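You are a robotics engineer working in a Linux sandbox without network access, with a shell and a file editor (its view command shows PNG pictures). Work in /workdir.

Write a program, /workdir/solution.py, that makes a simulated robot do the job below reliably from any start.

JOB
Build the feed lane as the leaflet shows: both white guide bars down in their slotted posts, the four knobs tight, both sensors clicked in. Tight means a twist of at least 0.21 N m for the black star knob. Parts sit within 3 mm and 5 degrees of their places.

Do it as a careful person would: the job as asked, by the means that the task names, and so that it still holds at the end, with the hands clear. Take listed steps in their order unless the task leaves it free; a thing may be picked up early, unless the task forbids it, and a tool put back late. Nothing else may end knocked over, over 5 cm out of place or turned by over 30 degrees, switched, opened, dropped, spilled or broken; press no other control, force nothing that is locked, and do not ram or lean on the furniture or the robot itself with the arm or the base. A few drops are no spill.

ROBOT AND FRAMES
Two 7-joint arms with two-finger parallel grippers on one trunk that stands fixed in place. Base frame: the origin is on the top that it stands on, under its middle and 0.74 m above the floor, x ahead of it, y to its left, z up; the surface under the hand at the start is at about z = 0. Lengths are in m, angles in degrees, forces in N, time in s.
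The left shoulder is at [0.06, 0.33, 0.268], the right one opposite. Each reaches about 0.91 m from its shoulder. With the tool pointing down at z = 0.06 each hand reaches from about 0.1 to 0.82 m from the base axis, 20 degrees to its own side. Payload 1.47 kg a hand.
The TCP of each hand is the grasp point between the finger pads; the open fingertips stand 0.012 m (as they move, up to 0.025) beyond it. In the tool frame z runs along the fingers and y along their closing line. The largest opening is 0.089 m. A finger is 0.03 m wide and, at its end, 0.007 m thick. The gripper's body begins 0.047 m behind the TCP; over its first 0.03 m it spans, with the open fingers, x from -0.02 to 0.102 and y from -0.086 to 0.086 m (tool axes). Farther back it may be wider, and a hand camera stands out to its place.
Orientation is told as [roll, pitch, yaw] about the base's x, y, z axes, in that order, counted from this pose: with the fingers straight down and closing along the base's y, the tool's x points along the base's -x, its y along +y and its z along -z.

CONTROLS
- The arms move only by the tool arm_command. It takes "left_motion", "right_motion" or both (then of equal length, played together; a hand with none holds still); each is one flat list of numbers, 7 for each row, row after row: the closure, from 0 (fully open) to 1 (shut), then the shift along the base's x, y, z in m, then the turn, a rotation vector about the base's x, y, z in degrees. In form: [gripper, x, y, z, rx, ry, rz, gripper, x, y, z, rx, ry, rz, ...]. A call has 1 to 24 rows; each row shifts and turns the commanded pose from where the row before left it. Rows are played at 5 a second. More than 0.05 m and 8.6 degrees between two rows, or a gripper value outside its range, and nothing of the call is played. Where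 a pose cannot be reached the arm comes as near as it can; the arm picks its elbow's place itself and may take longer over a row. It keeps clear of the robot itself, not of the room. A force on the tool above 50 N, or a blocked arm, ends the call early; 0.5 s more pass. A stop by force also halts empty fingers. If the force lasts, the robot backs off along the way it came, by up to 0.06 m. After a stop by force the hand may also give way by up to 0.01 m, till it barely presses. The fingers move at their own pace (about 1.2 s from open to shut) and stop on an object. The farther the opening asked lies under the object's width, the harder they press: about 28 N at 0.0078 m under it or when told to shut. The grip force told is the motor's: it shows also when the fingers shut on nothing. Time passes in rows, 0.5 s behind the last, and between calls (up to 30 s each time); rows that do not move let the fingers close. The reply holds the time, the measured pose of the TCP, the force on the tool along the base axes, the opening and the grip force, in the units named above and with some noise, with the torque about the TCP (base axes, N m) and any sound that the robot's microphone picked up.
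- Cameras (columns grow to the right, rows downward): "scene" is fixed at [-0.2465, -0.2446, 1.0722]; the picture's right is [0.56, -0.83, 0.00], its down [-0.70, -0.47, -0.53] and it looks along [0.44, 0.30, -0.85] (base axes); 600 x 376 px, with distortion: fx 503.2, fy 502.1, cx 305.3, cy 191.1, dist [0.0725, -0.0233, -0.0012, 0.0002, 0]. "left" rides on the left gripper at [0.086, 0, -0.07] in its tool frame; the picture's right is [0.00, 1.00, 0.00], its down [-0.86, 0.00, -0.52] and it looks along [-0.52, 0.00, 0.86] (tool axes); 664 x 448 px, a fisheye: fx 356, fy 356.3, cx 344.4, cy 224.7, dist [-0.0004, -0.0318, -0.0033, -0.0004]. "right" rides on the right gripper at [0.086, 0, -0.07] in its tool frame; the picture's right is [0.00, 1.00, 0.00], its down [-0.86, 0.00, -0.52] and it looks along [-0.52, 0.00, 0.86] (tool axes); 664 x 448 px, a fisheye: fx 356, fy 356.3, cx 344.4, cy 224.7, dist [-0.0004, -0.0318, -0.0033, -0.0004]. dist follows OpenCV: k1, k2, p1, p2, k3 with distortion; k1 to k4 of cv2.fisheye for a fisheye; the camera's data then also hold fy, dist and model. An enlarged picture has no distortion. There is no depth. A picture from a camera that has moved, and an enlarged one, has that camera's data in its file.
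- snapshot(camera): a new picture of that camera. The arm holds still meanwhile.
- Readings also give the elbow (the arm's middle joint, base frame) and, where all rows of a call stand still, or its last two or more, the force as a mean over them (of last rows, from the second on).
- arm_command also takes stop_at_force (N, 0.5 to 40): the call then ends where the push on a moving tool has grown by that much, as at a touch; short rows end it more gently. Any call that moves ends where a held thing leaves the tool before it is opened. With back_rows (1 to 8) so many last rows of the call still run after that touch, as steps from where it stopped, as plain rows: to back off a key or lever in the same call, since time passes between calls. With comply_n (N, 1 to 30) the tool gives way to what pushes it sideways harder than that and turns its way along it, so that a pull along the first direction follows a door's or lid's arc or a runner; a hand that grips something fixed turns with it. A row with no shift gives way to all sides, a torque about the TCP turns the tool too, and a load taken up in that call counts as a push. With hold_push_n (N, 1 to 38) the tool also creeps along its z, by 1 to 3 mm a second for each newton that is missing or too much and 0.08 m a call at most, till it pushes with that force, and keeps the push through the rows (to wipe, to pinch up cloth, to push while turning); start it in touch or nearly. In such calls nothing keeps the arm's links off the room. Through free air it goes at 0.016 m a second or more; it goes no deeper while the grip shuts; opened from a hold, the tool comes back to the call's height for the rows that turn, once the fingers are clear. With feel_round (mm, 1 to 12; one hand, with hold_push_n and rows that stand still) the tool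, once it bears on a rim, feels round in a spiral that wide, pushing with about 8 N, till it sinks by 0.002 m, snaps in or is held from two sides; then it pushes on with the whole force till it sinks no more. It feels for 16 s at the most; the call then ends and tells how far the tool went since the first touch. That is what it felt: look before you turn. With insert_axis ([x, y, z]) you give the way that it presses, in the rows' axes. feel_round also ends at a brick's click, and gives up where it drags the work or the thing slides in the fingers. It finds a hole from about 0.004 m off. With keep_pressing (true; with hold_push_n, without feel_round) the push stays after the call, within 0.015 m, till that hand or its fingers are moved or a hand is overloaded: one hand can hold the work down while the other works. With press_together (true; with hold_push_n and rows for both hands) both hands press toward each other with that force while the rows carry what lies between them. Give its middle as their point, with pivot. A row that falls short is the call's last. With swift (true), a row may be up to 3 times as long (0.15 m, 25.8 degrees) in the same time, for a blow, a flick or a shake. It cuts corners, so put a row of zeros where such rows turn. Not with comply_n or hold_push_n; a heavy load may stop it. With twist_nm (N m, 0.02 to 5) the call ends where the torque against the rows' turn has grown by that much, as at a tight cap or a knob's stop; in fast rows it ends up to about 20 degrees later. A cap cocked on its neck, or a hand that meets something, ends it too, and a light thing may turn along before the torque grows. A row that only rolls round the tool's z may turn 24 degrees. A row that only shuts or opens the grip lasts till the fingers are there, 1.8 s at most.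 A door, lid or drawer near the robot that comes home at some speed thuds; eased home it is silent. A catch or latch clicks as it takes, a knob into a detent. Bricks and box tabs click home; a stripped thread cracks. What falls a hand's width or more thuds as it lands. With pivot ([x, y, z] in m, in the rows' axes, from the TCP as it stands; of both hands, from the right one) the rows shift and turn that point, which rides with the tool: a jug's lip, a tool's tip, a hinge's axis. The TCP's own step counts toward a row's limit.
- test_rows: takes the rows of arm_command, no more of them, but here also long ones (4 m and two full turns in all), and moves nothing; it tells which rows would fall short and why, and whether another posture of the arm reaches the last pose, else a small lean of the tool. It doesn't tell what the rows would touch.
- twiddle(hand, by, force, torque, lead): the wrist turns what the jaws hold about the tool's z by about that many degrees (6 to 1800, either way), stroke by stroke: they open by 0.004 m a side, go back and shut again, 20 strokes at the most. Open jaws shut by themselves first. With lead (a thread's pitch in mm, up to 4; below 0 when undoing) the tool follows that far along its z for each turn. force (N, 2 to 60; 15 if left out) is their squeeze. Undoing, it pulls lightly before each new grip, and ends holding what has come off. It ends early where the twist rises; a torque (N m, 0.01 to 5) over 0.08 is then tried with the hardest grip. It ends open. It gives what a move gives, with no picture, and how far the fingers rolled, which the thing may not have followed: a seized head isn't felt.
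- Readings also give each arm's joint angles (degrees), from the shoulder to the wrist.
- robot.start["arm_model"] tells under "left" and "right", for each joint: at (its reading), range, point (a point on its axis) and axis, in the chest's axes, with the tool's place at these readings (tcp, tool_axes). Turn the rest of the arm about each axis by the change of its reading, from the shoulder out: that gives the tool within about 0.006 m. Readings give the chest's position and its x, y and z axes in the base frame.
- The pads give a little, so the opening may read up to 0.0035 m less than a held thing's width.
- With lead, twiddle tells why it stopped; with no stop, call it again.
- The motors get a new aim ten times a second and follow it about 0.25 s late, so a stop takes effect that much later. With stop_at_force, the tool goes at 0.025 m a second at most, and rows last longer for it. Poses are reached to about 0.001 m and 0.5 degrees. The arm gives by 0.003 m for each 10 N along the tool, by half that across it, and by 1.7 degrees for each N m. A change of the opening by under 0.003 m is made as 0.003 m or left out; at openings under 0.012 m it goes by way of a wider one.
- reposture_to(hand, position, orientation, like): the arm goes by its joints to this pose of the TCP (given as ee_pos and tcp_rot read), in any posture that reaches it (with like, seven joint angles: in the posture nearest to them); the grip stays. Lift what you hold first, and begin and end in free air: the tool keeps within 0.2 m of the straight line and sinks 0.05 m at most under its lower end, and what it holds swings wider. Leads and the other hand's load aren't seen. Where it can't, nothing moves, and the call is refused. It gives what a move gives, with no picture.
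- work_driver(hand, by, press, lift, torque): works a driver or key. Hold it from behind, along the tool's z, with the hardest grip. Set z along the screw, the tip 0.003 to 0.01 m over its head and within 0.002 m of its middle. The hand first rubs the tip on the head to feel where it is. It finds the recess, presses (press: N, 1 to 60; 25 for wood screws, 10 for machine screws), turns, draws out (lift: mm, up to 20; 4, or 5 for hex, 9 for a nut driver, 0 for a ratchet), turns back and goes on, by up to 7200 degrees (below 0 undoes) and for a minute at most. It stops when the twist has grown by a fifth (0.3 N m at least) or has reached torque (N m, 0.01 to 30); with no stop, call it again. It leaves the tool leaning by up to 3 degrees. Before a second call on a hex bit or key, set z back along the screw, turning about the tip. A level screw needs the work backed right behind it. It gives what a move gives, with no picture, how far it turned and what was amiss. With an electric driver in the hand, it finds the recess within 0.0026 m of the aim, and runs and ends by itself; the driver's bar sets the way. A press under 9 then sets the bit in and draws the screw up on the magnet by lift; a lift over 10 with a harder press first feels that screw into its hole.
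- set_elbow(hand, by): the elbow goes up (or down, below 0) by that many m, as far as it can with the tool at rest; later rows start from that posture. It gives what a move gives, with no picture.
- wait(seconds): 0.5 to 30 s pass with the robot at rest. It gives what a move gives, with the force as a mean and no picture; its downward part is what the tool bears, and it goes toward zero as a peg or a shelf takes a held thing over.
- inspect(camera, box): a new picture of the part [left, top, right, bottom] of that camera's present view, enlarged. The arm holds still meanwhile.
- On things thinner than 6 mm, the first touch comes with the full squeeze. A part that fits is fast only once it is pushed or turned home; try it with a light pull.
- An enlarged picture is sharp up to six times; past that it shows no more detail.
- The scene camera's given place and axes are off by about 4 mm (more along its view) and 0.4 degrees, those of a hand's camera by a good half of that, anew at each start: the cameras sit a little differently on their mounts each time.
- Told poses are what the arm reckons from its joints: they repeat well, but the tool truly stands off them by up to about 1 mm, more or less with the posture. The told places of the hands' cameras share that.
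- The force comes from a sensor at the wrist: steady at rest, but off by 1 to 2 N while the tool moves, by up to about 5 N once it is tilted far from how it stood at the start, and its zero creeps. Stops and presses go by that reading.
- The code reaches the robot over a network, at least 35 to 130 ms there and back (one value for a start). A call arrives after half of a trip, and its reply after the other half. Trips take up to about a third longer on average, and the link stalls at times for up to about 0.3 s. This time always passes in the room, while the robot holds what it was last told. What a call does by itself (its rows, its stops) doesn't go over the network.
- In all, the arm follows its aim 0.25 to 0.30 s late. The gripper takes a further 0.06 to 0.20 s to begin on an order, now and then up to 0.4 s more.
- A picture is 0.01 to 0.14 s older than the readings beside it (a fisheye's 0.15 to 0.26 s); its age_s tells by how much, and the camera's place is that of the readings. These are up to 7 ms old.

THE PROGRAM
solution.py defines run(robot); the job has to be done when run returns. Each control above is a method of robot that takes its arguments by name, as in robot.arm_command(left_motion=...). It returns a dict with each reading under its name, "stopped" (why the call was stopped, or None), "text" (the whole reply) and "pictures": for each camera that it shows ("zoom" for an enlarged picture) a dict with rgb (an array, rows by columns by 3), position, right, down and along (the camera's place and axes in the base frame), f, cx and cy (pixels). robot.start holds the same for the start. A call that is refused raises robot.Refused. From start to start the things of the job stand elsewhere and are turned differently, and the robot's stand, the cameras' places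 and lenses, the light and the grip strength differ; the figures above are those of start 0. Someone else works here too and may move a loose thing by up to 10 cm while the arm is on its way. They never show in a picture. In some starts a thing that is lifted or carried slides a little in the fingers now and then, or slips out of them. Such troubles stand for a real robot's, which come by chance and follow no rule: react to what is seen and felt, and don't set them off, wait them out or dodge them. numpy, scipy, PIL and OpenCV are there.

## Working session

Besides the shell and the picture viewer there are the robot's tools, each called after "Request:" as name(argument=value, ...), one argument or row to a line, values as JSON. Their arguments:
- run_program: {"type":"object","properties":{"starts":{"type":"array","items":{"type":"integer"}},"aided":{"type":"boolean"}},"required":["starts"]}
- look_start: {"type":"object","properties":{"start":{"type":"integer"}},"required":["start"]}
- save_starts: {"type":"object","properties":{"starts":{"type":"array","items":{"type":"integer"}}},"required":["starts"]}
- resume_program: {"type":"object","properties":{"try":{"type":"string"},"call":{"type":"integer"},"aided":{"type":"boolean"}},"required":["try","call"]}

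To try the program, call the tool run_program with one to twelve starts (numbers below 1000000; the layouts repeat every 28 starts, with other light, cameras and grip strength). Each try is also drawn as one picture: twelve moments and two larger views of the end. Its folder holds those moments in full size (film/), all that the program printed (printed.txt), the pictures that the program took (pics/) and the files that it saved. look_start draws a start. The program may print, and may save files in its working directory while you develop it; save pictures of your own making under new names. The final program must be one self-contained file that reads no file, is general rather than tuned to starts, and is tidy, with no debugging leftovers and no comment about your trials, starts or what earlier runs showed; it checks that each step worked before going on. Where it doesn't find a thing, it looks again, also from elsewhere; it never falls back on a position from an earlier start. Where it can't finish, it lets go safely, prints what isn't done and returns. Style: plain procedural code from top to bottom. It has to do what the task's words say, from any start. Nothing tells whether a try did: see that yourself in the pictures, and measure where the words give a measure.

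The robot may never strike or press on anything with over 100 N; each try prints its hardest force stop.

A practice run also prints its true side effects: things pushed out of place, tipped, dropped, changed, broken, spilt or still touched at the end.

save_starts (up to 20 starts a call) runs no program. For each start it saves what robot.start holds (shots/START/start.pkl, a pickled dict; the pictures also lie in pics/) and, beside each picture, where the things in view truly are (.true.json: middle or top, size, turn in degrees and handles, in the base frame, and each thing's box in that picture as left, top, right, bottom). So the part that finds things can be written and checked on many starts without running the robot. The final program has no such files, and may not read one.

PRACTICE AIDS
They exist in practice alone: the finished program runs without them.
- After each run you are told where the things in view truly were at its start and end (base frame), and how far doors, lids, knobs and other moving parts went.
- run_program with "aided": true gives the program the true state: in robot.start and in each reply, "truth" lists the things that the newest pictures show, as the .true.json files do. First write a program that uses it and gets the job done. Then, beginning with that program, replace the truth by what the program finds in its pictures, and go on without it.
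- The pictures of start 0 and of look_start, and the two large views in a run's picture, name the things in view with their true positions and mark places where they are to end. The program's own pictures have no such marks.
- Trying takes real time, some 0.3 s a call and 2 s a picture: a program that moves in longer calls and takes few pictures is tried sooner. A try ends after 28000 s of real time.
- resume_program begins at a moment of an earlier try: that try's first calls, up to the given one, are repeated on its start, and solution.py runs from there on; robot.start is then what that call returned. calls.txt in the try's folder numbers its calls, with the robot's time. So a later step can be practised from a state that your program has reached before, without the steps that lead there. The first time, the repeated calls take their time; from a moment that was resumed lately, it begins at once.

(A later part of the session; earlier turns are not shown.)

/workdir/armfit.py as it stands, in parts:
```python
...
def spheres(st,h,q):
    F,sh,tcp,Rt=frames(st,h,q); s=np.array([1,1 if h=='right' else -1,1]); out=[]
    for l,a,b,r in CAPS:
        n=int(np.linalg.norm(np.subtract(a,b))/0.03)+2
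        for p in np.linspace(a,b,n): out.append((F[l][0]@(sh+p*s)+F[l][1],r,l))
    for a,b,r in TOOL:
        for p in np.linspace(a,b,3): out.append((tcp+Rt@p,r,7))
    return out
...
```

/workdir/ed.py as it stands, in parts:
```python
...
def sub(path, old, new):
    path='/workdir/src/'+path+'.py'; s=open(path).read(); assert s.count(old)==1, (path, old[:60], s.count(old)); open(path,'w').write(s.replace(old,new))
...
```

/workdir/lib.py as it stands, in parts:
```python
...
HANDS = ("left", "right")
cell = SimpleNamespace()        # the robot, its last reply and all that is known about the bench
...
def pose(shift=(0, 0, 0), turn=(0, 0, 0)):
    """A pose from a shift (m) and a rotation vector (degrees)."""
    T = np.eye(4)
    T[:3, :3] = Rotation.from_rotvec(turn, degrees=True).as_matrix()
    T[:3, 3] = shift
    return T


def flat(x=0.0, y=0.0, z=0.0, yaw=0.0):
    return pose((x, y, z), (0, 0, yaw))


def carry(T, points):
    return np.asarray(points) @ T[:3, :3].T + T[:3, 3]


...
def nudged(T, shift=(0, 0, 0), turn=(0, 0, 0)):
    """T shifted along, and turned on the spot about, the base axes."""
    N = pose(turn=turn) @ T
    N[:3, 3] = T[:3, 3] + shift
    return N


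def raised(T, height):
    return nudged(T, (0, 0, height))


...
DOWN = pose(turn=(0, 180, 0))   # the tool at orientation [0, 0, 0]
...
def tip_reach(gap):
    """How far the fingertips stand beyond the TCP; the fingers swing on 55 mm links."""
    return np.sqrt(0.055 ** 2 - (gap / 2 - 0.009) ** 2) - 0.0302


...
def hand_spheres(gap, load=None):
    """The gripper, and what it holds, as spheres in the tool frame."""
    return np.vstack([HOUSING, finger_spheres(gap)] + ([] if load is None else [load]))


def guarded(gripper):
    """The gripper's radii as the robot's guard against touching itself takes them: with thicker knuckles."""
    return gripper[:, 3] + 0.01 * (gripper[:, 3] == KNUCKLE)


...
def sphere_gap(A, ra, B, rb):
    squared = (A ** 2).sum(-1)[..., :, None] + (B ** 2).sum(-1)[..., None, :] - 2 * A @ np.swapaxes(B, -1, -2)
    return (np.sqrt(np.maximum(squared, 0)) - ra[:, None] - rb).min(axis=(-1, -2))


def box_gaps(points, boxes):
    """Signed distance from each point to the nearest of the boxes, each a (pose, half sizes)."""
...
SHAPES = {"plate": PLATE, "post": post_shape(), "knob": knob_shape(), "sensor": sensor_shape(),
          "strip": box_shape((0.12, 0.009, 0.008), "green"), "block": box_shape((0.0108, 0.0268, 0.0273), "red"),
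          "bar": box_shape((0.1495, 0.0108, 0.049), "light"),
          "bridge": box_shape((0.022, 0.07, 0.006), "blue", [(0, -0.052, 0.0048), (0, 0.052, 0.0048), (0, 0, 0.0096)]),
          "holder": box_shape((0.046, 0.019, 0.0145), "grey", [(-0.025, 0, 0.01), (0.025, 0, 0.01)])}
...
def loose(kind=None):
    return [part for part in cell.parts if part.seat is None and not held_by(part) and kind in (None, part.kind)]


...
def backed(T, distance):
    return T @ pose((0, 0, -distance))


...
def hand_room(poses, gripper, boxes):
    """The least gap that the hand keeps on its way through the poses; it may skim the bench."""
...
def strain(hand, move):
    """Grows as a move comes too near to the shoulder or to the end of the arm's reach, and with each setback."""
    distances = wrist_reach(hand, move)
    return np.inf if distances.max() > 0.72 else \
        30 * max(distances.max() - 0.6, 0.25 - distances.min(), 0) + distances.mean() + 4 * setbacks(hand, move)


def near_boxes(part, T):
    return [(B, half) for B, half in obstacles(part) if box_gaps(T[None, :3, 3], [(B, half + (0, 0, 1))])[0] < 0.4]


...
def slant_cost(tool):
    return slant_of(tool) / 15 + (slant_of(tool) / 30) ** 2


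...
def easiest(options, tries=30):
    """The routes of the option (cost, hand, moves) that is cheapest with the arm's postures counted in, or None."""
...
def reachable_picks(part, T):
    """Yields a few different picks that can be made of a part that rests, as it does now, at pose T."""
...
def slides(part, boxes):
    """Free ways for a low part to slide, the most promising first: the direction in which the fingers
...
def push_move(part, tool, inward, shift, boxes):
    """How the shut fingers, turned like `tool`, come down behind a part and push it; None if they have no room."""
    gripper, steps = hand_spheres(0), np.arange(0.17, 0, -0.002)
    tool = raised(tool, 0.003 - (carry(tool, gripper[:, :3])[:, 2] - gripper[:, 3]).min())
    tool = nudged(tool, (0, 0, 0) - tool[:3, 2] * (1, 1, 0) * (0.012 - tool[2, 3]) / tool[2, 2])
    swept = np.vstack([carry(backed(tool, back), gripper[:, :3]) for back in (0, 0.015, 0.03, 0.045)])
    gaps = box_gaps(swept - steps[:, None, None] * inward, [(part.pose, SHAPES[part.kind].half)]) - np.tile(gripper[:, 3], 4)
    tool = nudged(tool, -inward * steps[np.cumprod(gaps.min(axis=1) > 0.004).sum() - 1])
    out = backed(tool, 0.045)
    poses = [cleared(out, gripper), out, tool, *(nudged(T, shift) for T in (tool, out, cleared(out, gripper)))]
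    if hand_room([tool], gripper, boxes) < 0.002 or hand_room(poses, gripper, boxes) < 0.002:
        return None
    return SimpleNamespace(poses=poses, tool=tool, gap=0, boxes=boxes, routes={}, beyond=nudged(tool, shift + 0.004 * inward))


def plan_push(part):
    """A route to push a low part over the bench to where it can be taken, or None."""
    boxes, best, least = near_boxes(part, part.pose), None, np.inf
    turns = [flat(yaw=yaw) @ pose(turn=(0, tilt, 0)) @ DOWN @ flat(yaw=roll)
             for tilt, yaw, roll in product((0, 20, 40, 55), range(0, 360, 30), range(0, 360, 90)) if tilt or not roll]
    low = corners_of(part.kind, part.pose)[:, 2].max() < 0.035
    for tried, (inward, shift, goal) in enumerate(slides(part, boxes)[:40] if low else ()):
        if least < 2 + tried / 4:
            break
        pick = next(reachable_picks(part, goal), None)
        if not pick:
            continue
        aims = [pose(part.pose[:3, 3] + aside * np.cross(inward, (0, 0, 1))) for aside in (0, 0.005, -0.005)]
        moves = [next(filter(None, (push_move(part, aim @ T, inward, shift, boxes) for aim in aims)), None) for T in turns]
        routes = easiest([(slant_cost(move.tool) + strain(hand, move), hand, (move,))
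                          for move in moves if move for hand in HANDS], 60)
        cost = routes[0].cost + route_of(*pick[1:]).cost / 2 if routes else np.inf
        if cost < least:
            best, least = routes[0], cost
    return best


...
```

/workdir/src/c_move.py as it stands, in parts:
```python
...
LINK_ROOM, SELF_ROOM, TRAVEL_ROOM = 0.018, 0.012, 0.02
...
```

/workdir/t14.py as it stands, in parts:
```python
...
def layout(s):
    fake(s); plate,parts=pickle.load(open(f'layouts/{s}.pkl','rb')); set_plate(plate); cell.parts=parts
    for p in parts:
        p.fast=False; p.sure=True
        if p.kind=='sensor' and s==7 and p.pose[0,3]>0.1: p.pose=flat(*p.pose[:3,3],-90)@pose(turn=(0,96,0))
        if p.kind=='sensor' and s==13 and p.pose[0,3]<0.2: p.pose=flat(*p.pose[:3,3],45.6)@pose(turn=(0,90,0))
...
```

```bash
cd /workdir; cat src/f_find.py src/g_parts.py
```

```text
# ------------------------------------------------------------------ finding things

BOX_CORNERS = np.array([(x, y, z) for z in (-1, 1) for x, y in CORNERS])
TOP_VIEW = 520      # pixels across a picture that is redrawn as seen straight down, 45 degrees to each side


def to_top_view(eye, points):
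    rays = np.asarray(points) - eye
    return (rays[..., :2] / np.maximum(-rays[..., 2:], 0.005) + 1) * TOP_VIEW / 2


def paint(mask, pixels, value):
    cv2.fillConvexPoly(mask, cv2.convexHull(np.round(16 * np.clip(pixels, -9999, 9999)).astype(np.int32)), value, shift=4)


def colour_maps(picture):
    """The picture redrawn as seen straight down: where each colour is, judged against the brown
    of the bench, and where the robot leaves the view free."""
    eye = picture.pose[:3, 3]
    slopes = np.arange(TOP_VIEW) * 2 / TOP_VIEW - 1
    ground = eye + eye[2] * np.dstack([*np.meshgrid(slopes, slopes), np.full((TOP_VIEW, TOP_VIEW), -1)])
    pixels = project(picture, ground)
    free = (sample(np.ones(picture.rgb.shape[:2], np.float32), pixels) > 0.99).astype(np.uint8)
    for *middle, radius in picture.spheres:
        if norm(middle - eye) > radius + 0.014 and middle[2] < eye[2] - radius:
            paint(free, to_top_view(eye, middle + 1.1 * radius * BALL), 0)
    for form, T in picture.fingers:
        paint(free, to_top_view(eye, carry(T, BOX_CORNERS * form.half)), 0)
    free &= ((ground[..., :2] > cell.bench[0] - 0.03) & (ground[..., :2] < cell.bench[1] + 0.02)).all(axis=2)
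    red, green, blue = np.log(sample(cv2.GaussianBlur(picture.rgb, (0, 0), 0.6), pixels) + 4).transpose(2, 0, 1)
    tones = np.dstack([red - blue, green - (red + blue) / 2, (red + green + blue) / 3])
    brown = tones[(free > 0) & (np.abs(tones[..., 0] - 0.5) < 0.4) & (np.abs(tones[..., 1]) < 0.15)]
    if len(brown) < 2000:
        return {}, free
    brown = brown[brown[:, 0] > np.percentile(brown[:, 0], 80) - 0.14]
    warm, green, light = (tones - np.median(brown, axis=0)).transpose(2, 0, 1)
    grey = (warm > -0.8) & (warm < -0.15) & (np.abs(green) < 0.2)
    return {"green": (green > 0.3) & (warm < 0.2), "blue": (warm < -0.9) & (green < 0.3), "red": (warm > 0.5) & (green < -0.3),
            "orange": (warm > 0.75) & (green > -0.3), "grey": grey, "dark": grey & (light < 0.3),
            "light": (warm > -0.8) & (np.abs(green) < 0.2) & (light > 0) & (warm < -0.15 + 0.2 * np.maximum(light - 0.4, 0))}, free


BALL = unit(np.vstack([BOX_CORNERS, np.eye(3), -np.eye(3)]).astype(float))


def outline_points(kind, T):
    """Points that span a thing, and points that span the piece of it which is sure to show its colour."""
    if kind == "sensor":
        cap = [(*p, z) for p in circle(0, 0, 0.0105)[::3] for z in (0.002, 0.027)]
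        return carry(T, cap + [(*p, -0.027) for p in circle(0, 0, 0.0105)[::3]]), carry(T, cap)
    if kind == "knob":
        points = carry(T, [(*p, z) for p in circle(0, 0, 0.0155)[::3] for z in (0, 0.011)])
        return points, points
    corners = carry(T, BOX_CORNERS * SHAPES[kind].half)
    corners[:, 2] = np.maximum(corners[:, 2], 0)
    return corners, corners[np.argsort(corners[:, 2])[4:]] if kind in ("post", "bar") else corners


def match_outline(kind, T, eye, evidence, window):
    """Slides a thing's outline, as seen at pose T, over a window of the evidence (1 for its colour,
    -1 for another, 0 for unknown); gives the best score and pose."""
    whole, sure = (to_top_view(eye, p) for p in outline_points(kind, T))
    corner = np.floor(whole.min(axis=0)) - 5
    masks = np.zeros((2, *(np.ceil(whole.max(axis=0)) + 6 - corner).astype(int)[::-1]), np.uint8)
    paint(masks[0], whole - corner, 1)
    paint(masks[1], sure - corner, 1)
    ring = cv2.dilate(masks[0], np.ones((9, 9), np.uint8)) - masks[0]
    template = (masks[1] / max(masks[1].sum(), 1) - ring / ring.sum()).astype(np.float32) / 2
    size = tuple(int(v) for v in np.array(template.shape[::-1]) + 2 * window)
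    patch = cv2.warpAffine(evidence, np.c_[np.eye(2), window - corner], size)
    _, score, _, at = cv2.minMaxLoc(cv2.matchTemplate(patch, template, cv2.TM_CCORR))
    return score, nudged(T, (*((np.array(at) - window) * 2 / TOP_VIEW * (eye[2] - outline_points(kind, T)[1][:, 2].mean())), 0))


def suggestions(picture, kind, things):
    """For each patch of the right colour that no known thing explains: poses worth a closer test."""
    if picture.colours is None:
        picture.colours = colour_maps(picture)
    form, eye, (colours, free) = SHAPES[kind], picture.pose[:3, 3], picture.colours
    if not colours:
        return
    free, bare = free.copy(), free.copy()
    for known, T in things:
        outline = to_top_view(eye, np.maximum(carry(T, BOX_CORNERS * (known.half + 0.002)), (-9, -9, 0)))
        paint(bare, outline, 0)
        if form.colour in ("dark", "grey") or known.colour not in ("dark", "grey"):
            paint(free, outline, 0)
    evidence = np.where(colours[form.colour], free, -1.0 * free).astype(np.float32)
    count, _, boxes, middles = cv2.connectedComponentsWithStats(
        cv2.morphologyEx((evidence > 0).astype(np.uint8), cv2.MORPH_OPEN, np.ones((3, 3), np.uint8)))
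    for box, middle in zip(boxes[1:], middles[1:]):
        found = []
        for rest in form.rests:
            lying = pose(turn=rest)
            lying[2, 3] = np.abs(lying[2, :3]) @ form.half if kind != "plate" else 0
            sure = outline_points(kind, lying)[1]
            spot = eye + (eye[2] - sure[:, 2].mean()) * np.array([*(middle * 2 / TOP_VIEW - 1), -1])
            area = cv2.contourArea(cv2.convexHull(to_top_view(eye, sure - sure.mean(axis=0) + spot).astype(np.float32)))
            if box[4] < 0.3 * area:
                continue
            span, sectors, step = YAW_SEARCH.get(kind, (180, 1, 4))
            window = int(min(max(box[2:4]) / 3 + 6, 60))
            for sector in np.arange(0, span, step).reshape(sectors, -1):
                tries = []
                for yaw in sector:
                    T = flat(yaw=yaw) @ lying
                    T = nudged(T, spot - outline_points(kind, T)[1].mean(axis=0))
                    tries.append(match_outline(kind, T, eye, evidence, window))
                score, T = match_outline(kind, max(tries, key=lambda t: t[0])[1], eye, evidence, 6)
                if kind == "sensor":
                    stem = to_top_view(eye, carry(T, STEM))[None]
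                    score += 0.3 * sample(np.where(colours["grey"] | colours["light"], bare, -0.5 * bare), stem).mean()
                found.append((score, T))
        found = [(score, T) for score, T in found if score > 0.45]
        if found:
            yield found


STEM = np.array([(0, y, z) for y in np.linspace(-0.006, 0.006, 5) for z in np.linspace(-0.025, -0.006, 8)])
YAW_SEARCH = {"post": (360, 4, 10), "sensor": (360, 24, 15), "knob": (60, 1, 60), "block": (180, 1, 6)}


def refit(form, T, pictures, things, spread=(0.003, 0.003, 0.0005, 0.2, 0.2, 3), starts=24, frame=None):
    """The pose near T at which the shape fits the pictures best. The spread of the shifts and turns
    counts along the axes of `frame`; if there is none, along the base's axes through T."""
    frame = pose(T[:3, 3]) if frame is None else frame
    reach = 2.5 * (max(spread[:3]) + np.radians(max(spread[3:])) * min(form.span, 0.05) / 2)
    spread, fits = [*spread, 8][:7 if form.spins and len(form.spins) > 1 else 6], []
    for spin in form.spins or (0,):
        def place(v):
            return frame @ pose(v[:3], v[3:6]) @ inv(frame) @ T @ flat(yaw=spin + v[6:].sum())

        values, support, shares, doubt = fit_edges(form, pictures, place, spread, reach, things, starts)
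        fits.append(SimpleNamespace(pose=place(values), support=support, shares=shares, doubt=doubt))
    fit = max(fits, key=lambda f: f.support)
    if form.spins:
        fit.pose[:3, :3] = Rotation.align_vectors([fit.pose[:3, 2]], [T[:3, 2]])[0].as_matrix() @ T[:3, :3]
    return fit


def aim_camera(hand, point, distance, yaws):
    """Brings the hand's camera to where it sees the point from above; tells whether it could."""
    outward = (point - cell.arms[hand].points[0]) * (1, 1, 0)
    side = np.cross((0, 0, 1), unit(outward)) * (1 if norm(outward) < 0.4 else -1)
    boxes, routes = [(T, half + TRAVEL_ROOM) for T, half in travel_boxes()], []
    for slant, yaw in product((0, 15, 30), yaws):
        T = pose(point, slant * side) @ flat(yaw=yaw) @ DOWN @ pose((0.2 * distance - 0.086, 0, 0.07 - distance))
        route = plan_route(hand, SimpleNamespace(poses=[T], tool=T, gap=finger_gap(hand), boxes=boxes))
        if route:
            middles, radii, owner = body_spheres(hand, route.way[:1], HOUSING)
            body = np.vstack([np.c_[middles[0], radii][owner < 7], other_spheres(hand, movable=True)])
            if not behind_spheres(point + 0.03 * BOX_CORNERS[:4], lens_at(hand, T).pose[:3, 3], body).any():
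                routes.append(route)
                if route.cost < 1:
                    break
    for route in sorted((route for route in routes if route.cost < 5), key=lambda route: route.cost)[:2]:
        try:
            go_to(route, beads(point, route.move.tool[:3, 3], 0.07))
        except Trouble:
            continue
        play(hand, still(hand))
        return True
    return False


def yaws_near(yaw):
    return yaw + np.array([0, 40, -40, 80, -80, 130, -130, 180])


def present_yaw(hand):
    return np.degrees(np.arctan2(*-tcp(hand)[1::-1, 0]))


def hands_by_nearness(point):
    return sorted(HANDS, key=lambda hand: norm(point - cell.arms[hand].points[0]))


def view_from_above(point, distance):
    for hand in hands_by_nearness(point):
        if aim_camera(hand, point, distance, yaws_near(present_yaw(hand))):
            return snapshot(hand)
    return None


def box(low, high):
    return pose(np.add(low, high) / 2), np.subtract(high, low) / 2


def find_plate():
    """Finds the base plate, and from it the bench, the walls and the leaflet's stand."""
    for x, y in ((0.27, 0.0), (0.3, 0.15), (0.3, -0.15), (0.2, 0.0), (0.35, 0.3), (0.35, -0.3)):
        picture = view_from_above(np.array([x, y, 0]), 0.5)
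        for found in suggestions(picture, "plate", []) if picture else ():
            fit = refit(PLATE, max(found, key=lambda f: f[0])[1], [picture], [], (0.004, 0.004, 0.002, 0.3, 0.3, 2), 60)
            if fit.support > 0.25:
                set_plate(fit.pose)
                return
    raise Trouble("the base plate was not found")


def set_plate(T):
    x, y = T[:2, 3]
    cell.plate = flat(x, y, 0, np.degrees(np.arctan(T[1, 0] / T[0, 0])))
    cell.bench = np.array([(x - 0.37, y - 0.65), (x + 0.43, y + 0.65)])
    cell.wall_x, cell.wall_y = x + 0.445, y - 0.695
    cell.leaflet = pose((x + 0.227, y, 0), (0, 29.5, 0)) @ pose((0.07, 0, 0.158))
    cell.fixed = [(cell.leaflet, LEAFLET.half), (raised(cell.plate, PLATE_TOP / 2), PLATE.half * (1, 1, 0.5))]
    cell.fixed += [(cell.plate @ pose((*c, STUD_TOP / 2)), np.array([0.004, 0.004, STUD_TOP / 2])) for c in STUDS]


def solve_mount(pictures):
    """How the camera truly sits on its mount, and where the plate is, from pictures of the plate
    that were taken with the hand turned different ways."""
    def expected(values, picture):
        return picture.pose @ inv(pose(values[:3], values[3:6])) @ inv(picture.pose) @ \
            nudged(cell.plate, (*values[6:8], 0), (0, 0, values[8]))

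    def misfit(values):
        errors = [values[:3] / 0.003, values[3:6] / 0.25]
        for picture, T in fits:
            below, E = picture.pose[:3, 3] * (1, 1, 0), expected(values, picture)
            errors += [(carry(E @ inv(T), below) - below) / 0.0003, turn_between(T, E) / 0.06]
        return np.concatenate(errors)

    values = np.zeros(9)
    for spread, tries in ((0.003, 80), (0.001, 30)):
        fits = [refit(PLATE, expected(values, p), [p], [], [spread] * 3 + [100 * spread] * 3, tries) for p in pictures]
        fits = [(p, fit.pose) for p, fit in zip(pictures, fits) if fit.support > max(0.4, 0.8 * max(f.support for f in fits))]
        values = least_squares(misfit, values, loss="soft_l1", x_scale=[0.001] * 3 + [0.1] * 3 + [0.001, 0.001, 0.1]).x
    return pose(values[:3], values[3:6]), nudged(cell.plate, (*values[6:8], 0), (0, 0, values[8])), len(fits)


# ------------------------------------------------------------------ keeping track of the parts

COUNTS = {"bar": 2, "strip": 2, "bridge": 2, "block": 1, "holder": 1, "post": 4, "sensor": 2, "knob": 4}
# The least colour score and edge support at which a thing counts as seen.
BELIEF = {"bar": (0.55, 0.55), "strip": (0.6, 0.55), "bridge": (0.5, 0.5), "block": (0.5, 0.45),
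          "holder": (0.6, 0.46), "post": (0.5, 0.38), "sensor": (0.65, 0.1), "knob": (0.72, 0.25)}
LAYER = 0.16        # nothing on the bench but the leaflet is higher


def held_by(part):
    return next((hand for hand in HANDS if cell.held[hand] is part), None)


def place_of(part):
    return tcp(held_by(part)) @ part.grip if held_by(part) else part.pose


def known_things(*without):
    return [(PLATE, cell.plate), (LEAFLET, cell.leaflet)] + \
        [(SHAPES[part.kind], place_of(part)) for part in cell.parts if not any(part is w for w in without)]


def obstacles(without=None):
    return cell.fixed + [(part.pose, SHAPES[part.kind].half) for part in cell.parts
                         if part is not without and not held_by(part)]


def travel_boxes():
    return [cell.fixed[0], box((-0.3, -2, 0), (1, 2, LAYER))]


def corners_of(kind, T):
    return carry(T, BOX_CORNERS * SHAPES[kind].half)


def filling(kind):
    """Spheres that fill a thing, in its own frame."""
    half = SHAPES[kind].half
    radius = half.min()
    steps = [np.linspace(radius - h, h - radius, int(np.ceil((h - radius) / radius)) + 1) for h in half]
    points = np.stack(np.meshgrid(*steps), axis=-1).reshape(-1, 3)
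    return np.c_[points, np.full(len(points), radius)]


def load_spheres(kind, grip):
    spheres = filling(kind)
    return np.c_[carry(grip, spheres[:, :3]), spheres[:, 3]]


def present_gripper(hand):
    part = cell.held[hand]
    return hand_spheres(finger_gap(hand), load_spheres(part.kind, part.grip) if part else None)


def room_for(kind, T, boxes):
    """The gap between a thing at pose T and the nearest of the boxes."""
    spheres = filling(kind)
    return (box_gaps(carry(T, spheres[:, :3]), boxes) - spheres[:, 3]).min()


def loose(kind=None):
    return [part for part in cell.parts if part.seat is None and not held_by(part) and kind in (None, part.kind)]


def forget(part):
    """Drops a part from what is known; the next search begins where it was."""
    cell.lost_at = place_of(part)[:2, 3] - cell.plate[:2, 3]
    cell.parts = [p for p in cell.parts if p is not part]
    cell.held = {hand: None if held is part else held for hand, held in cell.held.items()}


def rest_spread(kind, slack):
    """How far a resting thing's pose may be from the expected one."""
    return slack, slack, 0.0005, 0.2, 0.2, 1 + 30 * slack / SHAPES[kind].span


def candidates(picture, kind, closer=None):
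    """The things of one kind that the picture shows and that are not known yet."""
    form, things = SHAPES[kind], known_things()
    slack = 0.002 + 0.003 * picture.pose[2, 3]
    for found in suggestions(picture, kind, things):
        best, fits = max(score for score, _ in found), []
        for score, T in found:
            if score > max(best - 0.3 if kind == "sensor" else best - 0.2, BELIEF[kind][0]):
                fit = refit(form, seated_in_holder(kind, T, picture), [closer or picture], things, rest_spread(kind, slack), 12)
                fit.score = score
                boxes = [(p.pose, SHAPES[p.kind].half) for p in loose() if (kind, p.kind) != ("sensor", "holder")]
                if fit.support > BELIEF[kind][1] and max(fit.doubt[:2]) < 0.0012 and \
                        room_for(kind, fit.pose, boxes + cell.fixed) > -0.004:
                    fits.append(fit)
        if fits:
            yield max(fits, key=lambda fit: fit.support + 0.5 * fit.score)


def seated_in_holder(kind, T, picture):
    """A sensor that stands in the holder is higher than on the bench, so nearer to the camera."""
    for holder in loose("holder") if kind == "sensor" and T[2, 2] > 0.9 else ():
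        if room_for(kind, T, [(holder.pose, SHAPES["holder"].half)]) < -0.013:
            toward = picture.pose[:3, 3] - carry(T, (0, 0, 0.02))
            return nudged(T, toward / toward[2] * 0.005)
    return T


def notice(picture):
    """Adds the things that are new in the picture."""
    for kind in COUNTS:
        for fit in candidates(picture, kind):
            log("new", kind, fit.pose[:3, 3], fit.score, fit.support)  # dbg
            cell.parts.append(SimpleNamespace(kind=kind, pose=fit.pose, seat=None, fast=False, sure=kind != "sensor"))


def make_sure(part):
    """Looks straight down on a sensor, whose way of lying a far view does not tell."""
    cap = carry(part.pose, (0, 0, 0.012))
    picture = view_from_above(cap, 0.3)
    forget(part)
    if picture:
        closer = enlargement(picture.hand, cap + 0.05 * BOX_CORNERS[:4] * (1, 1, 0))
        for fit in candidates(picture, part.kind, closer):
            if norm(carry(fit.pose, (0, 0, 0.012)) - cap) < 0.05:
                log("sure", fit.pose[:3, 3], fit.pose[:3, 2], fit.score, fit.support)  # dbg
                cell.parts.append(SimpleNamespace(kind=part.kind, pose=fit.pose, seat=None, fast=False, sure=True))
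        notice(picture)


def missing():
    return [kind for kind, count in COUNTS.items() if sum(part.kind == kind for part in cell.parts) < count]


def survey(wanted, everywhere=True):
    """Looks where a thing was lost, then over the whole bench, then again from other places,
    until all things of the wanted kinds are known."""
    first = [(0.18, 0.15), (0.25, 0.42), (0.05, 0.42), (-0.12, 0.42), (-0.12, 0.15),
             (-0.12, -0.15), (0.18, -0.15), (0.25, -0.42), (0.05, -0.42), (-0.12, -0.42)]
    further = [(x, side * y) for side in (1, -1) for y in (0.0, 0.28, 0.55) for x in (0.3, 0.12, -0.03, -0.2)]
    views = [] if cell.lost_at is None else [(*cell.lost_at, 0.4)] + [(*(cell.lost_at + 0.08 * c), 0.34) for c in CORNERS]
    views += [(*p, 0.48) for p in first if everywhere] + [(*p, 0.34) for p in further if everywhere]
    for view in views + [None]:
        for part in loose():
            if not part.sure and part.kind in wanted and not (view and set(missing()) & set(wanted)):
                make_sure(part)
        if not view or not set(missing()) & set(wanted):
            break
        picture = view_from_above(carry(cell.plate, (*view[:2], 0)), view[2])
        if picture:
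            keep([picture], "survey", "plate", cell.plate)  # dbg
            notice(picture)
    cell.lost_at = None


def calibrate():
    """Finds how each hand's camera sits on its mount by looking at the plate from several sides."""
    for hand, side in zip(HANDS, (1, -1)):
        pictures = []
        for y, yaw in ((0.13, -70), (0.13, 70), (0.0, 0), (-0.13, 0)):
            point = carry(cell.plate, (0, side * y, PLATE_TOP))
            if aim_camera(hand, point, 0.33, yaws_near(yaw)[:5]):
                around = np.vstack([BOX_CORNERS[:4] * (0.085, 0.08, 0), BOX_CORNERS[4:] * (0.055, 0.04, 0.13)])
                pictures.append(enlargement(hand, point + around))
        cell.mount[hand], plate, used = solve_mount(pictures)
        log("mount", hand, cell.mount[hand][:3, 3] * 1000, plate[:3, 3], used)  # dbg
        if used < 2:
            raise Trouble(f"the {hand} camera could not be calibrated")
        set_plate(plate)
```

```bash
cd /workdir; cat t31.py; echo -----; cat t14.py; echo ----; cat dbg.py; echo ----; cat build.sh; cat pl.sh; cat ed.py
```

```text
from t14 import *
def show_push(s,kind,pick,remove=()):
    layout(s); p=min(loose(kind),key=pick)
    cell.parts=[q for q in cell.parts if q is p or q.kind not in remove]
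    t0=time.time(); r=plan_push(p)
    if r: print(s,kind,p.pose[:3,3],r.hand,'shift',(r.move.beyond-r.move.tool)[:2,3],'z',r.move.tool[:3,2],'x',r.move.tool[:3,0],'tips',carry(r.move.tool,(0,0,tip_reach(0))),'cost',round(r.cost,1),r.way[len(r.way)//2].round(),round(time.time()-t0))
    else: print(s,kind,'none',round(time.time()-t0))
    sys.stdout.flush()
if __name__=='__main__':
    show_push(6,'strip',lambda p:p.pose[0,3],('strip',))
    show_push(12,'strip',lambda p:p.pose[0,3],('strip',))
    show_push(13,'sensor',lambda p:p.pose[0,3],('strip','block'))
    show_push(7,'sensor',lambda p:-p.pose[0,3],('strip','block'))
-----
# offline: plan the whole job on a saved layout
from devp import *
import sys
def layout(s):
    fake(s); plate,parts=pickle.load(open(f'layouts/{s}.pkl','rb')); set_plate(plate); cell.parts=parts
    for p in parts:
        p.fast=False; p.sure=True
        if p.kind=='sensor' and s==7 and p.pose[0,3]>0.1: p.pose=flat(*p.pose[:3,3],-90)@pose(turn=(0,96,0))
        if p.kind=='sensor' and s==13 and p.pose[0,3]<0.2: p.pose=flat(*p.pose[:3,3],45.6)@pose(turn=(0,90,0))
def job(s):
    layout(s); print(s,end=' ')
    def pk(part,route): cell.cur=part; cell.sl=f"{round(slant_of(route.move.tool)) or ''}"+(f'*{route.cost:.0f}' if route.cost>2 else '')
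    def fi(hand,goals,seat):
        cell.cur.pose=goals[0]; cell.cur.seat=seat; print(f'{cell.cur.kind[:2]}{hand[0].upper()}{cell.sl or ""}',end='')
        if cell.cur.kind in('knob','sensor'):
            r=plan_reach(cell.cur,*((0.002,0.043,25) if cell.cur.kind=='knob' else (0.027,0))); print(f'+{r.hand[0]}'+(f'*{r.cost:.0f}' if r.cost>2 else ''),end='')
    def sd(hand,goals): cell.cur.pose=goals[0]; print(f'({cell.cur.kind[:2]}{hand[0].upper()}{cell.sl or ""}>{goals[0][0,3]:.2f},{goals[0][1,3]:.2f}{"U" if cell.cur.kind=="sensor" and goals[0][2,2]>.9 else ""})',end='')
    def dg(part,r): part.pose=nudged(part.pose,r.move.shift); print(f'<drag {part.kind[:2]}{r.hand[0].upper()}{slant_of(r.move.tool):.0f}*{r.cost:.0f} {r.move.shift[:2]}>',end='')
    lib.pick,lib.fit_in,lib.set_down,lib.drag,lib.survey,lib.log=pk,fi,sd,dg,lambda *k,**o:None,lambda *a:print('AHEAD',a[1],end=' ') if a[0]=='ahead' else None
    for kind in ORDER:
        t0=time.time()
        if kind in ('post','bar'): any(clear_ahead(kind) for _ in range(8)); print(f'[{time.time()-t0:.0f}]' if time.time()-t0>4 else '',end='')
        for _ in range(8):
            if not loose(kind) or not open_seats(kind): break
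            t0=time.time()
            try: fit_next(kind)
            except Trouble as e: print('!!',e,[p.pose[:3,3] for p in loose(kind)],end=' '); break
            finally: print(f'[{time.time()-t0:.0f}]' if time.time()-t0>4 else '',end=' ',flush=True)
    print()
if __name__=='__main__':
    for s in map(int,sys.argv[1:]): job(s)
----


# ---- dev harness
import pickle, zlib, base64, traceback
np.set_printoptions(precision=3, suppress=True, linewidth=200)
import builtins, time
DEV = SimpleNamespace(n=0, pics=[], t0=time.time(), keep=True, said=[], file=None, cap=1500)
def log(*a):
    if DEV.file is None: DEV.file = open('log.txt', 'w')
    builtins.print(f"[{DEV.n} {cell.reply.get('clock', 0):.0f}s]", *[np.round(x, 2 if np.abs(x).max() > 1.5 else 3) if isinstance(x, (float, np.ndarray, np.floating)) else x for x in a], flush=True, file=DEV.file)
def dev_print(text):
    log(text); DEV.said.append(f'{DEV.n}:{text}')
def keep(pictures, tag, kind, T):
    if not DEV.keep: return
    out = []
    for p in pictures:
        q = SimpleNamespace(**vars(p)); q.rgb = cv2.imencode('.png', p.rgb.astype(np.uint8))[1]; q.slopes = q.colours = None; q.fingers = [F for _, F in p.fingers]; out.append(q)
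    pickle.dump(dict(pics=out, tag=tag, kind=kind, T=T, parts=[dict(kind=p.kind, pose=place_of(p), seat=p.seat, held=held_by(p)) for p in cell.parts], plate=cell.plate), open(f'k_{DEV.n:04d}_{tag}.pkl', 'wb'))
def extras():
    r = cell.reply
    return {k[-28:]: v for k, v in r.items() if not k.startswith(('left_', 'right_', 'chest', 'head')) and 'allow' not in k and k not in ('clock', 'stopped', 'text', 'pictures', 'truth')} or ''
def checkpoint():
    st = {k: v for k, v in vars(cell).items() if k not in ('robot', 'reply', 'lens')}
    st['lens'] = {h: SimpleNamespace(**{**vars(l), 'rgb': np.zeros(l.rgb.shape[:2], np.uint8), 'fingers': [], 'slopes': None, 'colours': None}) for h, l in cell.lens.items()}
    open(f'state_{DEV.n}.b64', 'wb').write(base64.b64encode(zlib.compress(pickle.dumps(st))))
    log('checkpoint')
class Counted:
    def __init__(self, robot): self.r = robot; self.start = robot.start; self.Refused = robot.Refused
    def __getattr__(self, name):
        f = getattr(self.r, name)
        def g(**k):
            DEV.n += 1
            if DEV.n > DEV.cap: raise SystemError('cap')
            r = f(**k)
            if r.get('stopped') and not {'stop_at_force', 'feel_round', 'torque'} & set(k): log(f'   <{name} stopped: {r["stopped"]}>')
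            if name != 'twiddle' and r.get('heard'): log('   <heard', r['heard'], '>')
            DEV.pics.append((DEV.n, name, k, {a: b for a, b in r.items() if a not in ('pictures', 'truth', 'text')}))
            return r
        return g
real_run = run
def run(robot):
    robot = Counted(robot); globals()['print'] = dev_print
    try:
        if 'STATE' in globals():
            vars(cell).update(pickle.loads(zlib.decompress(base64.b64decode(STATE)))); cell.robot, cell.reply, DEV.n = robot, robot.start, CALL; vars(cell).setdefault('lost_at', None); vars(cell).setdefault('heard', ''); vars(cell).setdefault('camera_place', {h: np.array([.086, 0, -.07]) for h in HANDS}); cell.arms = {h: build_arm2(h) for h in HANDS}
            resumed()
        else:
            real_run(robot)
    except Exception:
        log(traceback.format_exc(limit=-6)); DEV.said.append(traceback.format_exc(limit=-2)[-400:])
    log('end', round(time.time() - DEV.t0), 's real', round(time.process_time()), 's cpu')
    pickle.dump(DEV.pics, open('calls.pkl', 'wb'))
    builtins.print(len(DEV.said), 'said;', DEV.n, 'calls;', ' | '.join(t[:70] for t in DEV.said[:-1])[:300], DEV.said[-1:])
def resumed():
    build()

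def build_arm2(hand):
    arm = cell.arms[hand]; mirror = np.array([1, -np.sign(arm.points[0][1]), 1])
    groups = [(link, beads(arm.points[0] + mirror * a, arm.points[0] + mirror * b, r)) for link, a, b, r in ARM_CAPSULES]
    arm.spheres, arm.links = np.vstack([s for _, s in groups]), np.concatenate([[link] * len(s) for link, s in groups])
    return arm
----
#!/bin/bash
# build.sh            dev build        build.sh RUN CALL [extra.py]   resume build       build.sh final
cd /workdir
cat src/[a-z]_*.py dbg.py > lib.py
if [ "$1" == final ]; then cat src/[a-z]_*.py | grep -v '  # dbg$' > solution.py
elif [ -n "$2" ]; then (cat lib.py; echo "CALL = $2"; echo "STATE = '$(cat runs/$1/state_$2.b64)'"; [ -n "$3" ] && cat $3) > solution.py
else (cat lib.py; [ -n "$1" ] && cat $1) > solution.py; fi
python3 -m py_compile solution.py
#!/bin/bash
f=runs/$1/log.txt; [ -f $f ] || f=runs/$1/printed.txt
grep -v -E '^(left|right)_|^le?$|^chest|checkpoint' $f | sed -E 's/np.float64//g; s/clock: [0-9.]*//; s/; the commanded pose is now the measured one//g; s/\(\{"(left|right) joints.*//; s/  */ /g; s/\[ /[/g; s/ \]/]/g; s/([0-9])\. /\1 /g; s/([ [-])0\./\1./g; s/it sank and bears again, or is held from two sides/held/' | cut -c1-${W:-170}
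import re
def sub(path, old, new):
    path='/workdir/src/'+path+'.py'; s=open(path).read(); assert s.count(old)==1, (path, old[:60], s.count(old)); open(path,'w').write(s.replace(old,new))
def swap(path, name, new):
    path='/workdir/src/'+path+'.py'; s=open(path).read(); m=re.search(r'^def '+name+r'\([^\n]*\n(?:(?:[ \t][^\n]*)?\n)*', s, re.M); assert m,(path,name)
    tail='\n\n' if m.end()<len(s) else ''
    open(path,'w').write(s[:m.start()]+(new.strip('\n')+'\n'+tail if new else '')+s[m.end():])
```

```bash
cd /workdir; cp -r src bak/src_20; python3 - <<'E'
from ed import *
sub('h_plan','''    if hand_room([tool], gripper, boxes) < 0.002 or hand_room(poses, gripper, boxes) < 0.002:
        return None''','''    if carry(tool, (0, 0, tip_reach(0)))[2] > 0.018 or any(hand_room(way, gripper, boxes) < 0.002 for way in ([tool], poses)):
        return None''')
E
./build.sh; cat > t32.py <<'E'
from t14 import *
layout(13); p=min(loose('sensor'),key=lambda p:p.pose[0,3])
for q in cell.parts: print(q.kind,q.pose[:3,3], round(np.degrees(np.arctan2(q.pose[1,0],q.pose[0,0]))))
print(cell.plate[:3,3])
cell.parts=[q for q in cell.parts if q is p or q.kind not in ('strip','block')]
boxes=near_boxes(p,p.pose)
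turns = [flat(yaw=yaw) @ pose(turn=(0, tilt, 0)) @ DOWN @ flat(yaw=roll) for tilt, yaw, roll in product((0, 20, 40, 55), range(0, 360, 30), range(0, 360, 90)) if tilt or not roll]
S=slides(p,boxes); print(len(S))
for inward,shift,goal in S:
    t0=time.time()
    pick=next(reachable_picks(p,goal),None)
    aims = [pose(p.pose[:3, 3] + aside * np.cross(inward, (0, 0, 1))) for aside in (0, 0.005, -0.005)]
    moves = [next(filter(None, (push_move(p, aim @ T, inward, shift, boxes) for aim in aims)), None) for T in turns]
    moves=[m for m in moves if m]
    routes = easiest([(slant_cost(move.tool) + strain(hand, move), hand, (move,)) for move in moves if move for hand in HANDS], 60)
    print(shift[:2], bool(pick) and pick[1], len(moves), routes and (routes[0].hand, round(routes[0].cost,1), routes[0].move.tool[:3,2]), round(time.time()-t0,1),flush=True)
E
OMP_NUM_THREADS=1 timeout 500 python3 t32.py
```

```text
bar [0.315 0.083 0.049] 176
strip [ 0.395 -0.11   0.008] 84
bridge [0.078 0.131 0.006] 128
holder [ 0.445 -0.326  0.014] 179
post [ 0.17  -0.147  0.052] 78
post [ 0.173 -0.013  0.052] -169
block [0.538 0.153 0.027] 119
post [0.277 0.278 0.052] -62
knob [0.219 0.199 0.012] -1
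knob [0.48  0.231 0.012] 0
bar [ 0.28  -0.395  0.049] 3
strip [ 0.458 -0.159  0.008] 87
bridge [ 0.438 -0.556  0.006] 7
post [ 0.247 -0.481  0.053] -127
sensor [ 0.369 -0.554  0.013] -98
knob [ 0.252 -0.56   0.012] 0
sensor [ 0.17  -0.319  0.013] 46
knob [ 0.349 -0.454  0.012] 0
[ 0.287 -0.15   0.   ]
46
[-0.029  0.008] False 0 None 1.0
[-0.03  0.  ] False 0 None 1.0
[-0.029 -0.008] False 0 None 0.9
[-0.026  0.015] False 0 None 1.0
[-0.026 -0.015] False 0 None 0.9
[-0.035  0.035] False 0 None 1.0
[-0.043  0.025] False 0 None 1.0
[-0.048  0.013] False 0 None 0.9
[-0.05  0.  ] False 0 None 1.0
[-0.048 -0.013] False 0 None 1.0
[-0.021  0.021] False 0 None 1.2
[-0.025  0.043] left 0 None 1.3
[-0.04   0.069] left 0 None 1.1
[-0.057  0.057] False 0 None 0.8
[-0.069  0.04 ] False 0 None 0.8
[-0.077  0.021] False 0 None 0.8
[-0.08  0.  ] False 0 None 0.8
[-0.077 -0.021] False 0 None 0.8
[-0.021 -0.021] False 0 None 0.8
[-0.015  0.026] left 0 None 1.2
[-0.043 -0.025] False 0 None 0.8
[-0.015 -0.026] False 1 ('left', np.float64(6.2), array([-0.   , -0.342, -0.94 ])) 1.3
[-0.021  0.077] left 0 None 1.1
[-0.069 -0.04 ] False 0 None 0.8
[-0.085  0.085] False 0 None 0.8
[-0.104  0.06 ] False 0 None 0.8
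[-0.116  0.031] False 0 None 0.8
[-0.12  0.  ] False 0 None 0.8
[-0.116 -0.031] False 0 None 0.8
[-0.104 -0.06 ] False 0 None 0.9
[-0.013  0.048] left 0 None 1.2
[-0.06   0.104] right 0 None 1.6
[-0.008 -0.029] False 4 ('left', np.float64(3.0), array([-0.171, -0.296, -0.94 ])) 2.0
[-0.008  0.029] left 0 None 1.2
[-0.035 -0.035] False 0 None 0.9
[-0.   -0.03] False 5 ('left', np.float64(3.4), array([-0.171, -0.296, -0.94 ])) 2.2
[0.   0.03] left 0 None 1.0
[0.   0.05] left 0 None 1.2
[ 0.008 -0.029] False 2 ('right', np.float64(6.0), array([-0.321, -0.557, -0.766])) 1.6
[-0.085 -0.085] False 0 None 0.9
[0.008 0.029] False 0 None 0.8
[-0.025 -0.043] False 0 None 0.8
[0.   0.08] left 0 None 1.2
[-0.057 -0.057] False 0 None 0.8
[-0.031  0.116] False 0 None 0.9
[0.   0.12] False 0 None 0.9
```

```bash
cd /workdir; python3 - <<'E'
from ed import *
sub('h_plan','for aside in (0, 0.005, -0.005)]','for aside in (0, 0.006, -0.006, 0.012, -0.012)]')
sub('h_plan','slides(part, boxes)[:40] if low','slides(part, boxes) if low')
E
./build.sh; OMP_NUM_THREADS=1 timeout 560 python3 t31.py
```

```text
6 strip [ 0.384 -0.238  0.008] right shift [0.021 0.025] z [-0.  0. -1.] x [ 0.5   -0.866 -0.   ] tips [ 0.393 -0.381  0.003] cost 1.1 [-21.   3.  15. 154.  -2.  23.  55.] 4
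12 strip [0.39  0.016 0.008] right shift [0.015 0.03 ] z [ 0.  0. -1.] x [-0. -1. -0.] tips [ 0.388 -0.126  0.003] cost 0.0 [  8.  12.  24. 143. -10.  27. 131.] 3
13 sensor none 22
7 sensor [ 0.188 -0.405  0.013] right shift [-0.027  0.047] z [ 0.41   0.709 -0.574] x [0.287 0.497 0.819] tips [ 0.195 -0.447  0.014] cost 1.0 [   3.  -52. -109.  160.  -27.   63. -123.] 35
```

```bash
cd /workdir; cat > t32.py <<'E'
from t14 import *
layout(13); part=min(loose('sensor'),key=lambda p:p.pose[0,3])
cell.parts=[q for q in cell.parts if q is part or q.kind not in ('strip','block')]
boxes=near_boxes(part,part.pose)
gripper, steps = hand_spheres(0), np.arange(0.17, 0, -0.002)
columns = np.vstack([cell.mast] + [arm.spheres[arm.links == 0] for arm in cell.arms.values()])
res=[]
for heading in (90,105,120):
  inward=flat(yaw=heading)[:3,0]
  for tilt,yaw,roll,aside in product((0,10,20,30,40,55),range(0,360,15),range(0,360,30),(0,.008,-.008,.016,-.016)):
    if not tilt and roll: continue
    tool=pose(part.pose[:3, 3] + aside * np.cross(inward, (0, 0, 1)))@flat(yaw=yaw) @ pose(turn=(0, tilt, 0)) @ DOWN @ flat(yaw=roll)
    if tool[1,2]>0.3: continue
    tool = raised(tool, 0.003 - (carry(tool, gripper[:, :3])[:, 2] - gripper[:, 3]).min())
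    tool = nudged(tool, (0, 0, 0) - tool[:3, 2] * (1, 1, 0) * (0.012 - tool[2, 3]) / tool[2, 2])
    if carry(tool, (0, 0, tip_reach(0)))[2] > 0.018: continue
    swept = np.vstack([carry(backed(tool, back), gripper[:, :3]) for back in (0, 0.015, 0.03, 0.045)])
    gaps = box_gaps(swept - steps[:, None, None] * inward, [(part.pose, SHAPES[part.kind].half)]) - np.tile(gripper[:, 3], 4)
    tool = nudged(tool, -inward * steps[np.cumprod(gaps.min(axis=1) > 0.004).sum() - 1])
    m=carry(tool,gripper[:,:3])
    a=(box_gaps(m,boxes)-gripper[:,3]).min(); b=sphere_gap(m,guarded(gripper),columns[:,:3],columns[:,3])-SELF_ROOM
    res.append((min(a,b),a,b,heading,tilt,yaw,roll,aside,carry(tool,(0,0,tip_reach(0)))))
for r in sorted(res,key=lambda r:-r[0])[:12]: print(np.round(r[:3],4),r[3:])
E
OMP_NUM_THREADS=1 timeout 500 python3 t32.py
```

```text
[0.01  0.013 0.01 ] (105, 40, 90, 150, 0.008, array([ 0.178, -0.319,  0.012]))
[0.005 0.005 0.006] (105, 10, 30, 120, -0.008, array([ 0.173, -0.366,  0.005]))
[0.005 0.005 0.006] (105, 10, 30, 300, -0.008, array([ 0.173, -0.366,  0.005]))
[0.005 0.005 0.007] (90, 0, 105, 0, 0.016, array([ 0.186, -0.355,  0.003]))
[0.005 0.005 0.007] (90, 0, 285, 0, 0.016, array([ 0.186, -0.355,  0.003]))
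[0.005 0.005 0.008] (105, 0, 105, 0, 0.008, array([ 0.188, -0.354,  0.003]))
[0.005 0.005 0.008] (105, 0, 285, 0, 0.008, array([ 0.188, -0.354,  0.003]))
[0.004 0.004 0.008] (120, 10, 30, 120, -0.016, array([ 0.176, -0.364,  0.005]))
[0.004 0.004 0.008] (120, 10, 30, 300, -0.016, array([ 0.176, -0.364,  0.005]))
[0.004 0.005 0.004] (105, 0, 90, 0, 0.008, array([ 0.188, -0.354,  0.003]))
[0.004 0.005 0.004] (105, 0, 270, 0, 0.008, array([ 0.188, -0.354,  0.003]))
[0.004 0.004 0.006] (105, 10, 45, 120, -0.008, array([ 0.173, -0.366,  0.005]))
```

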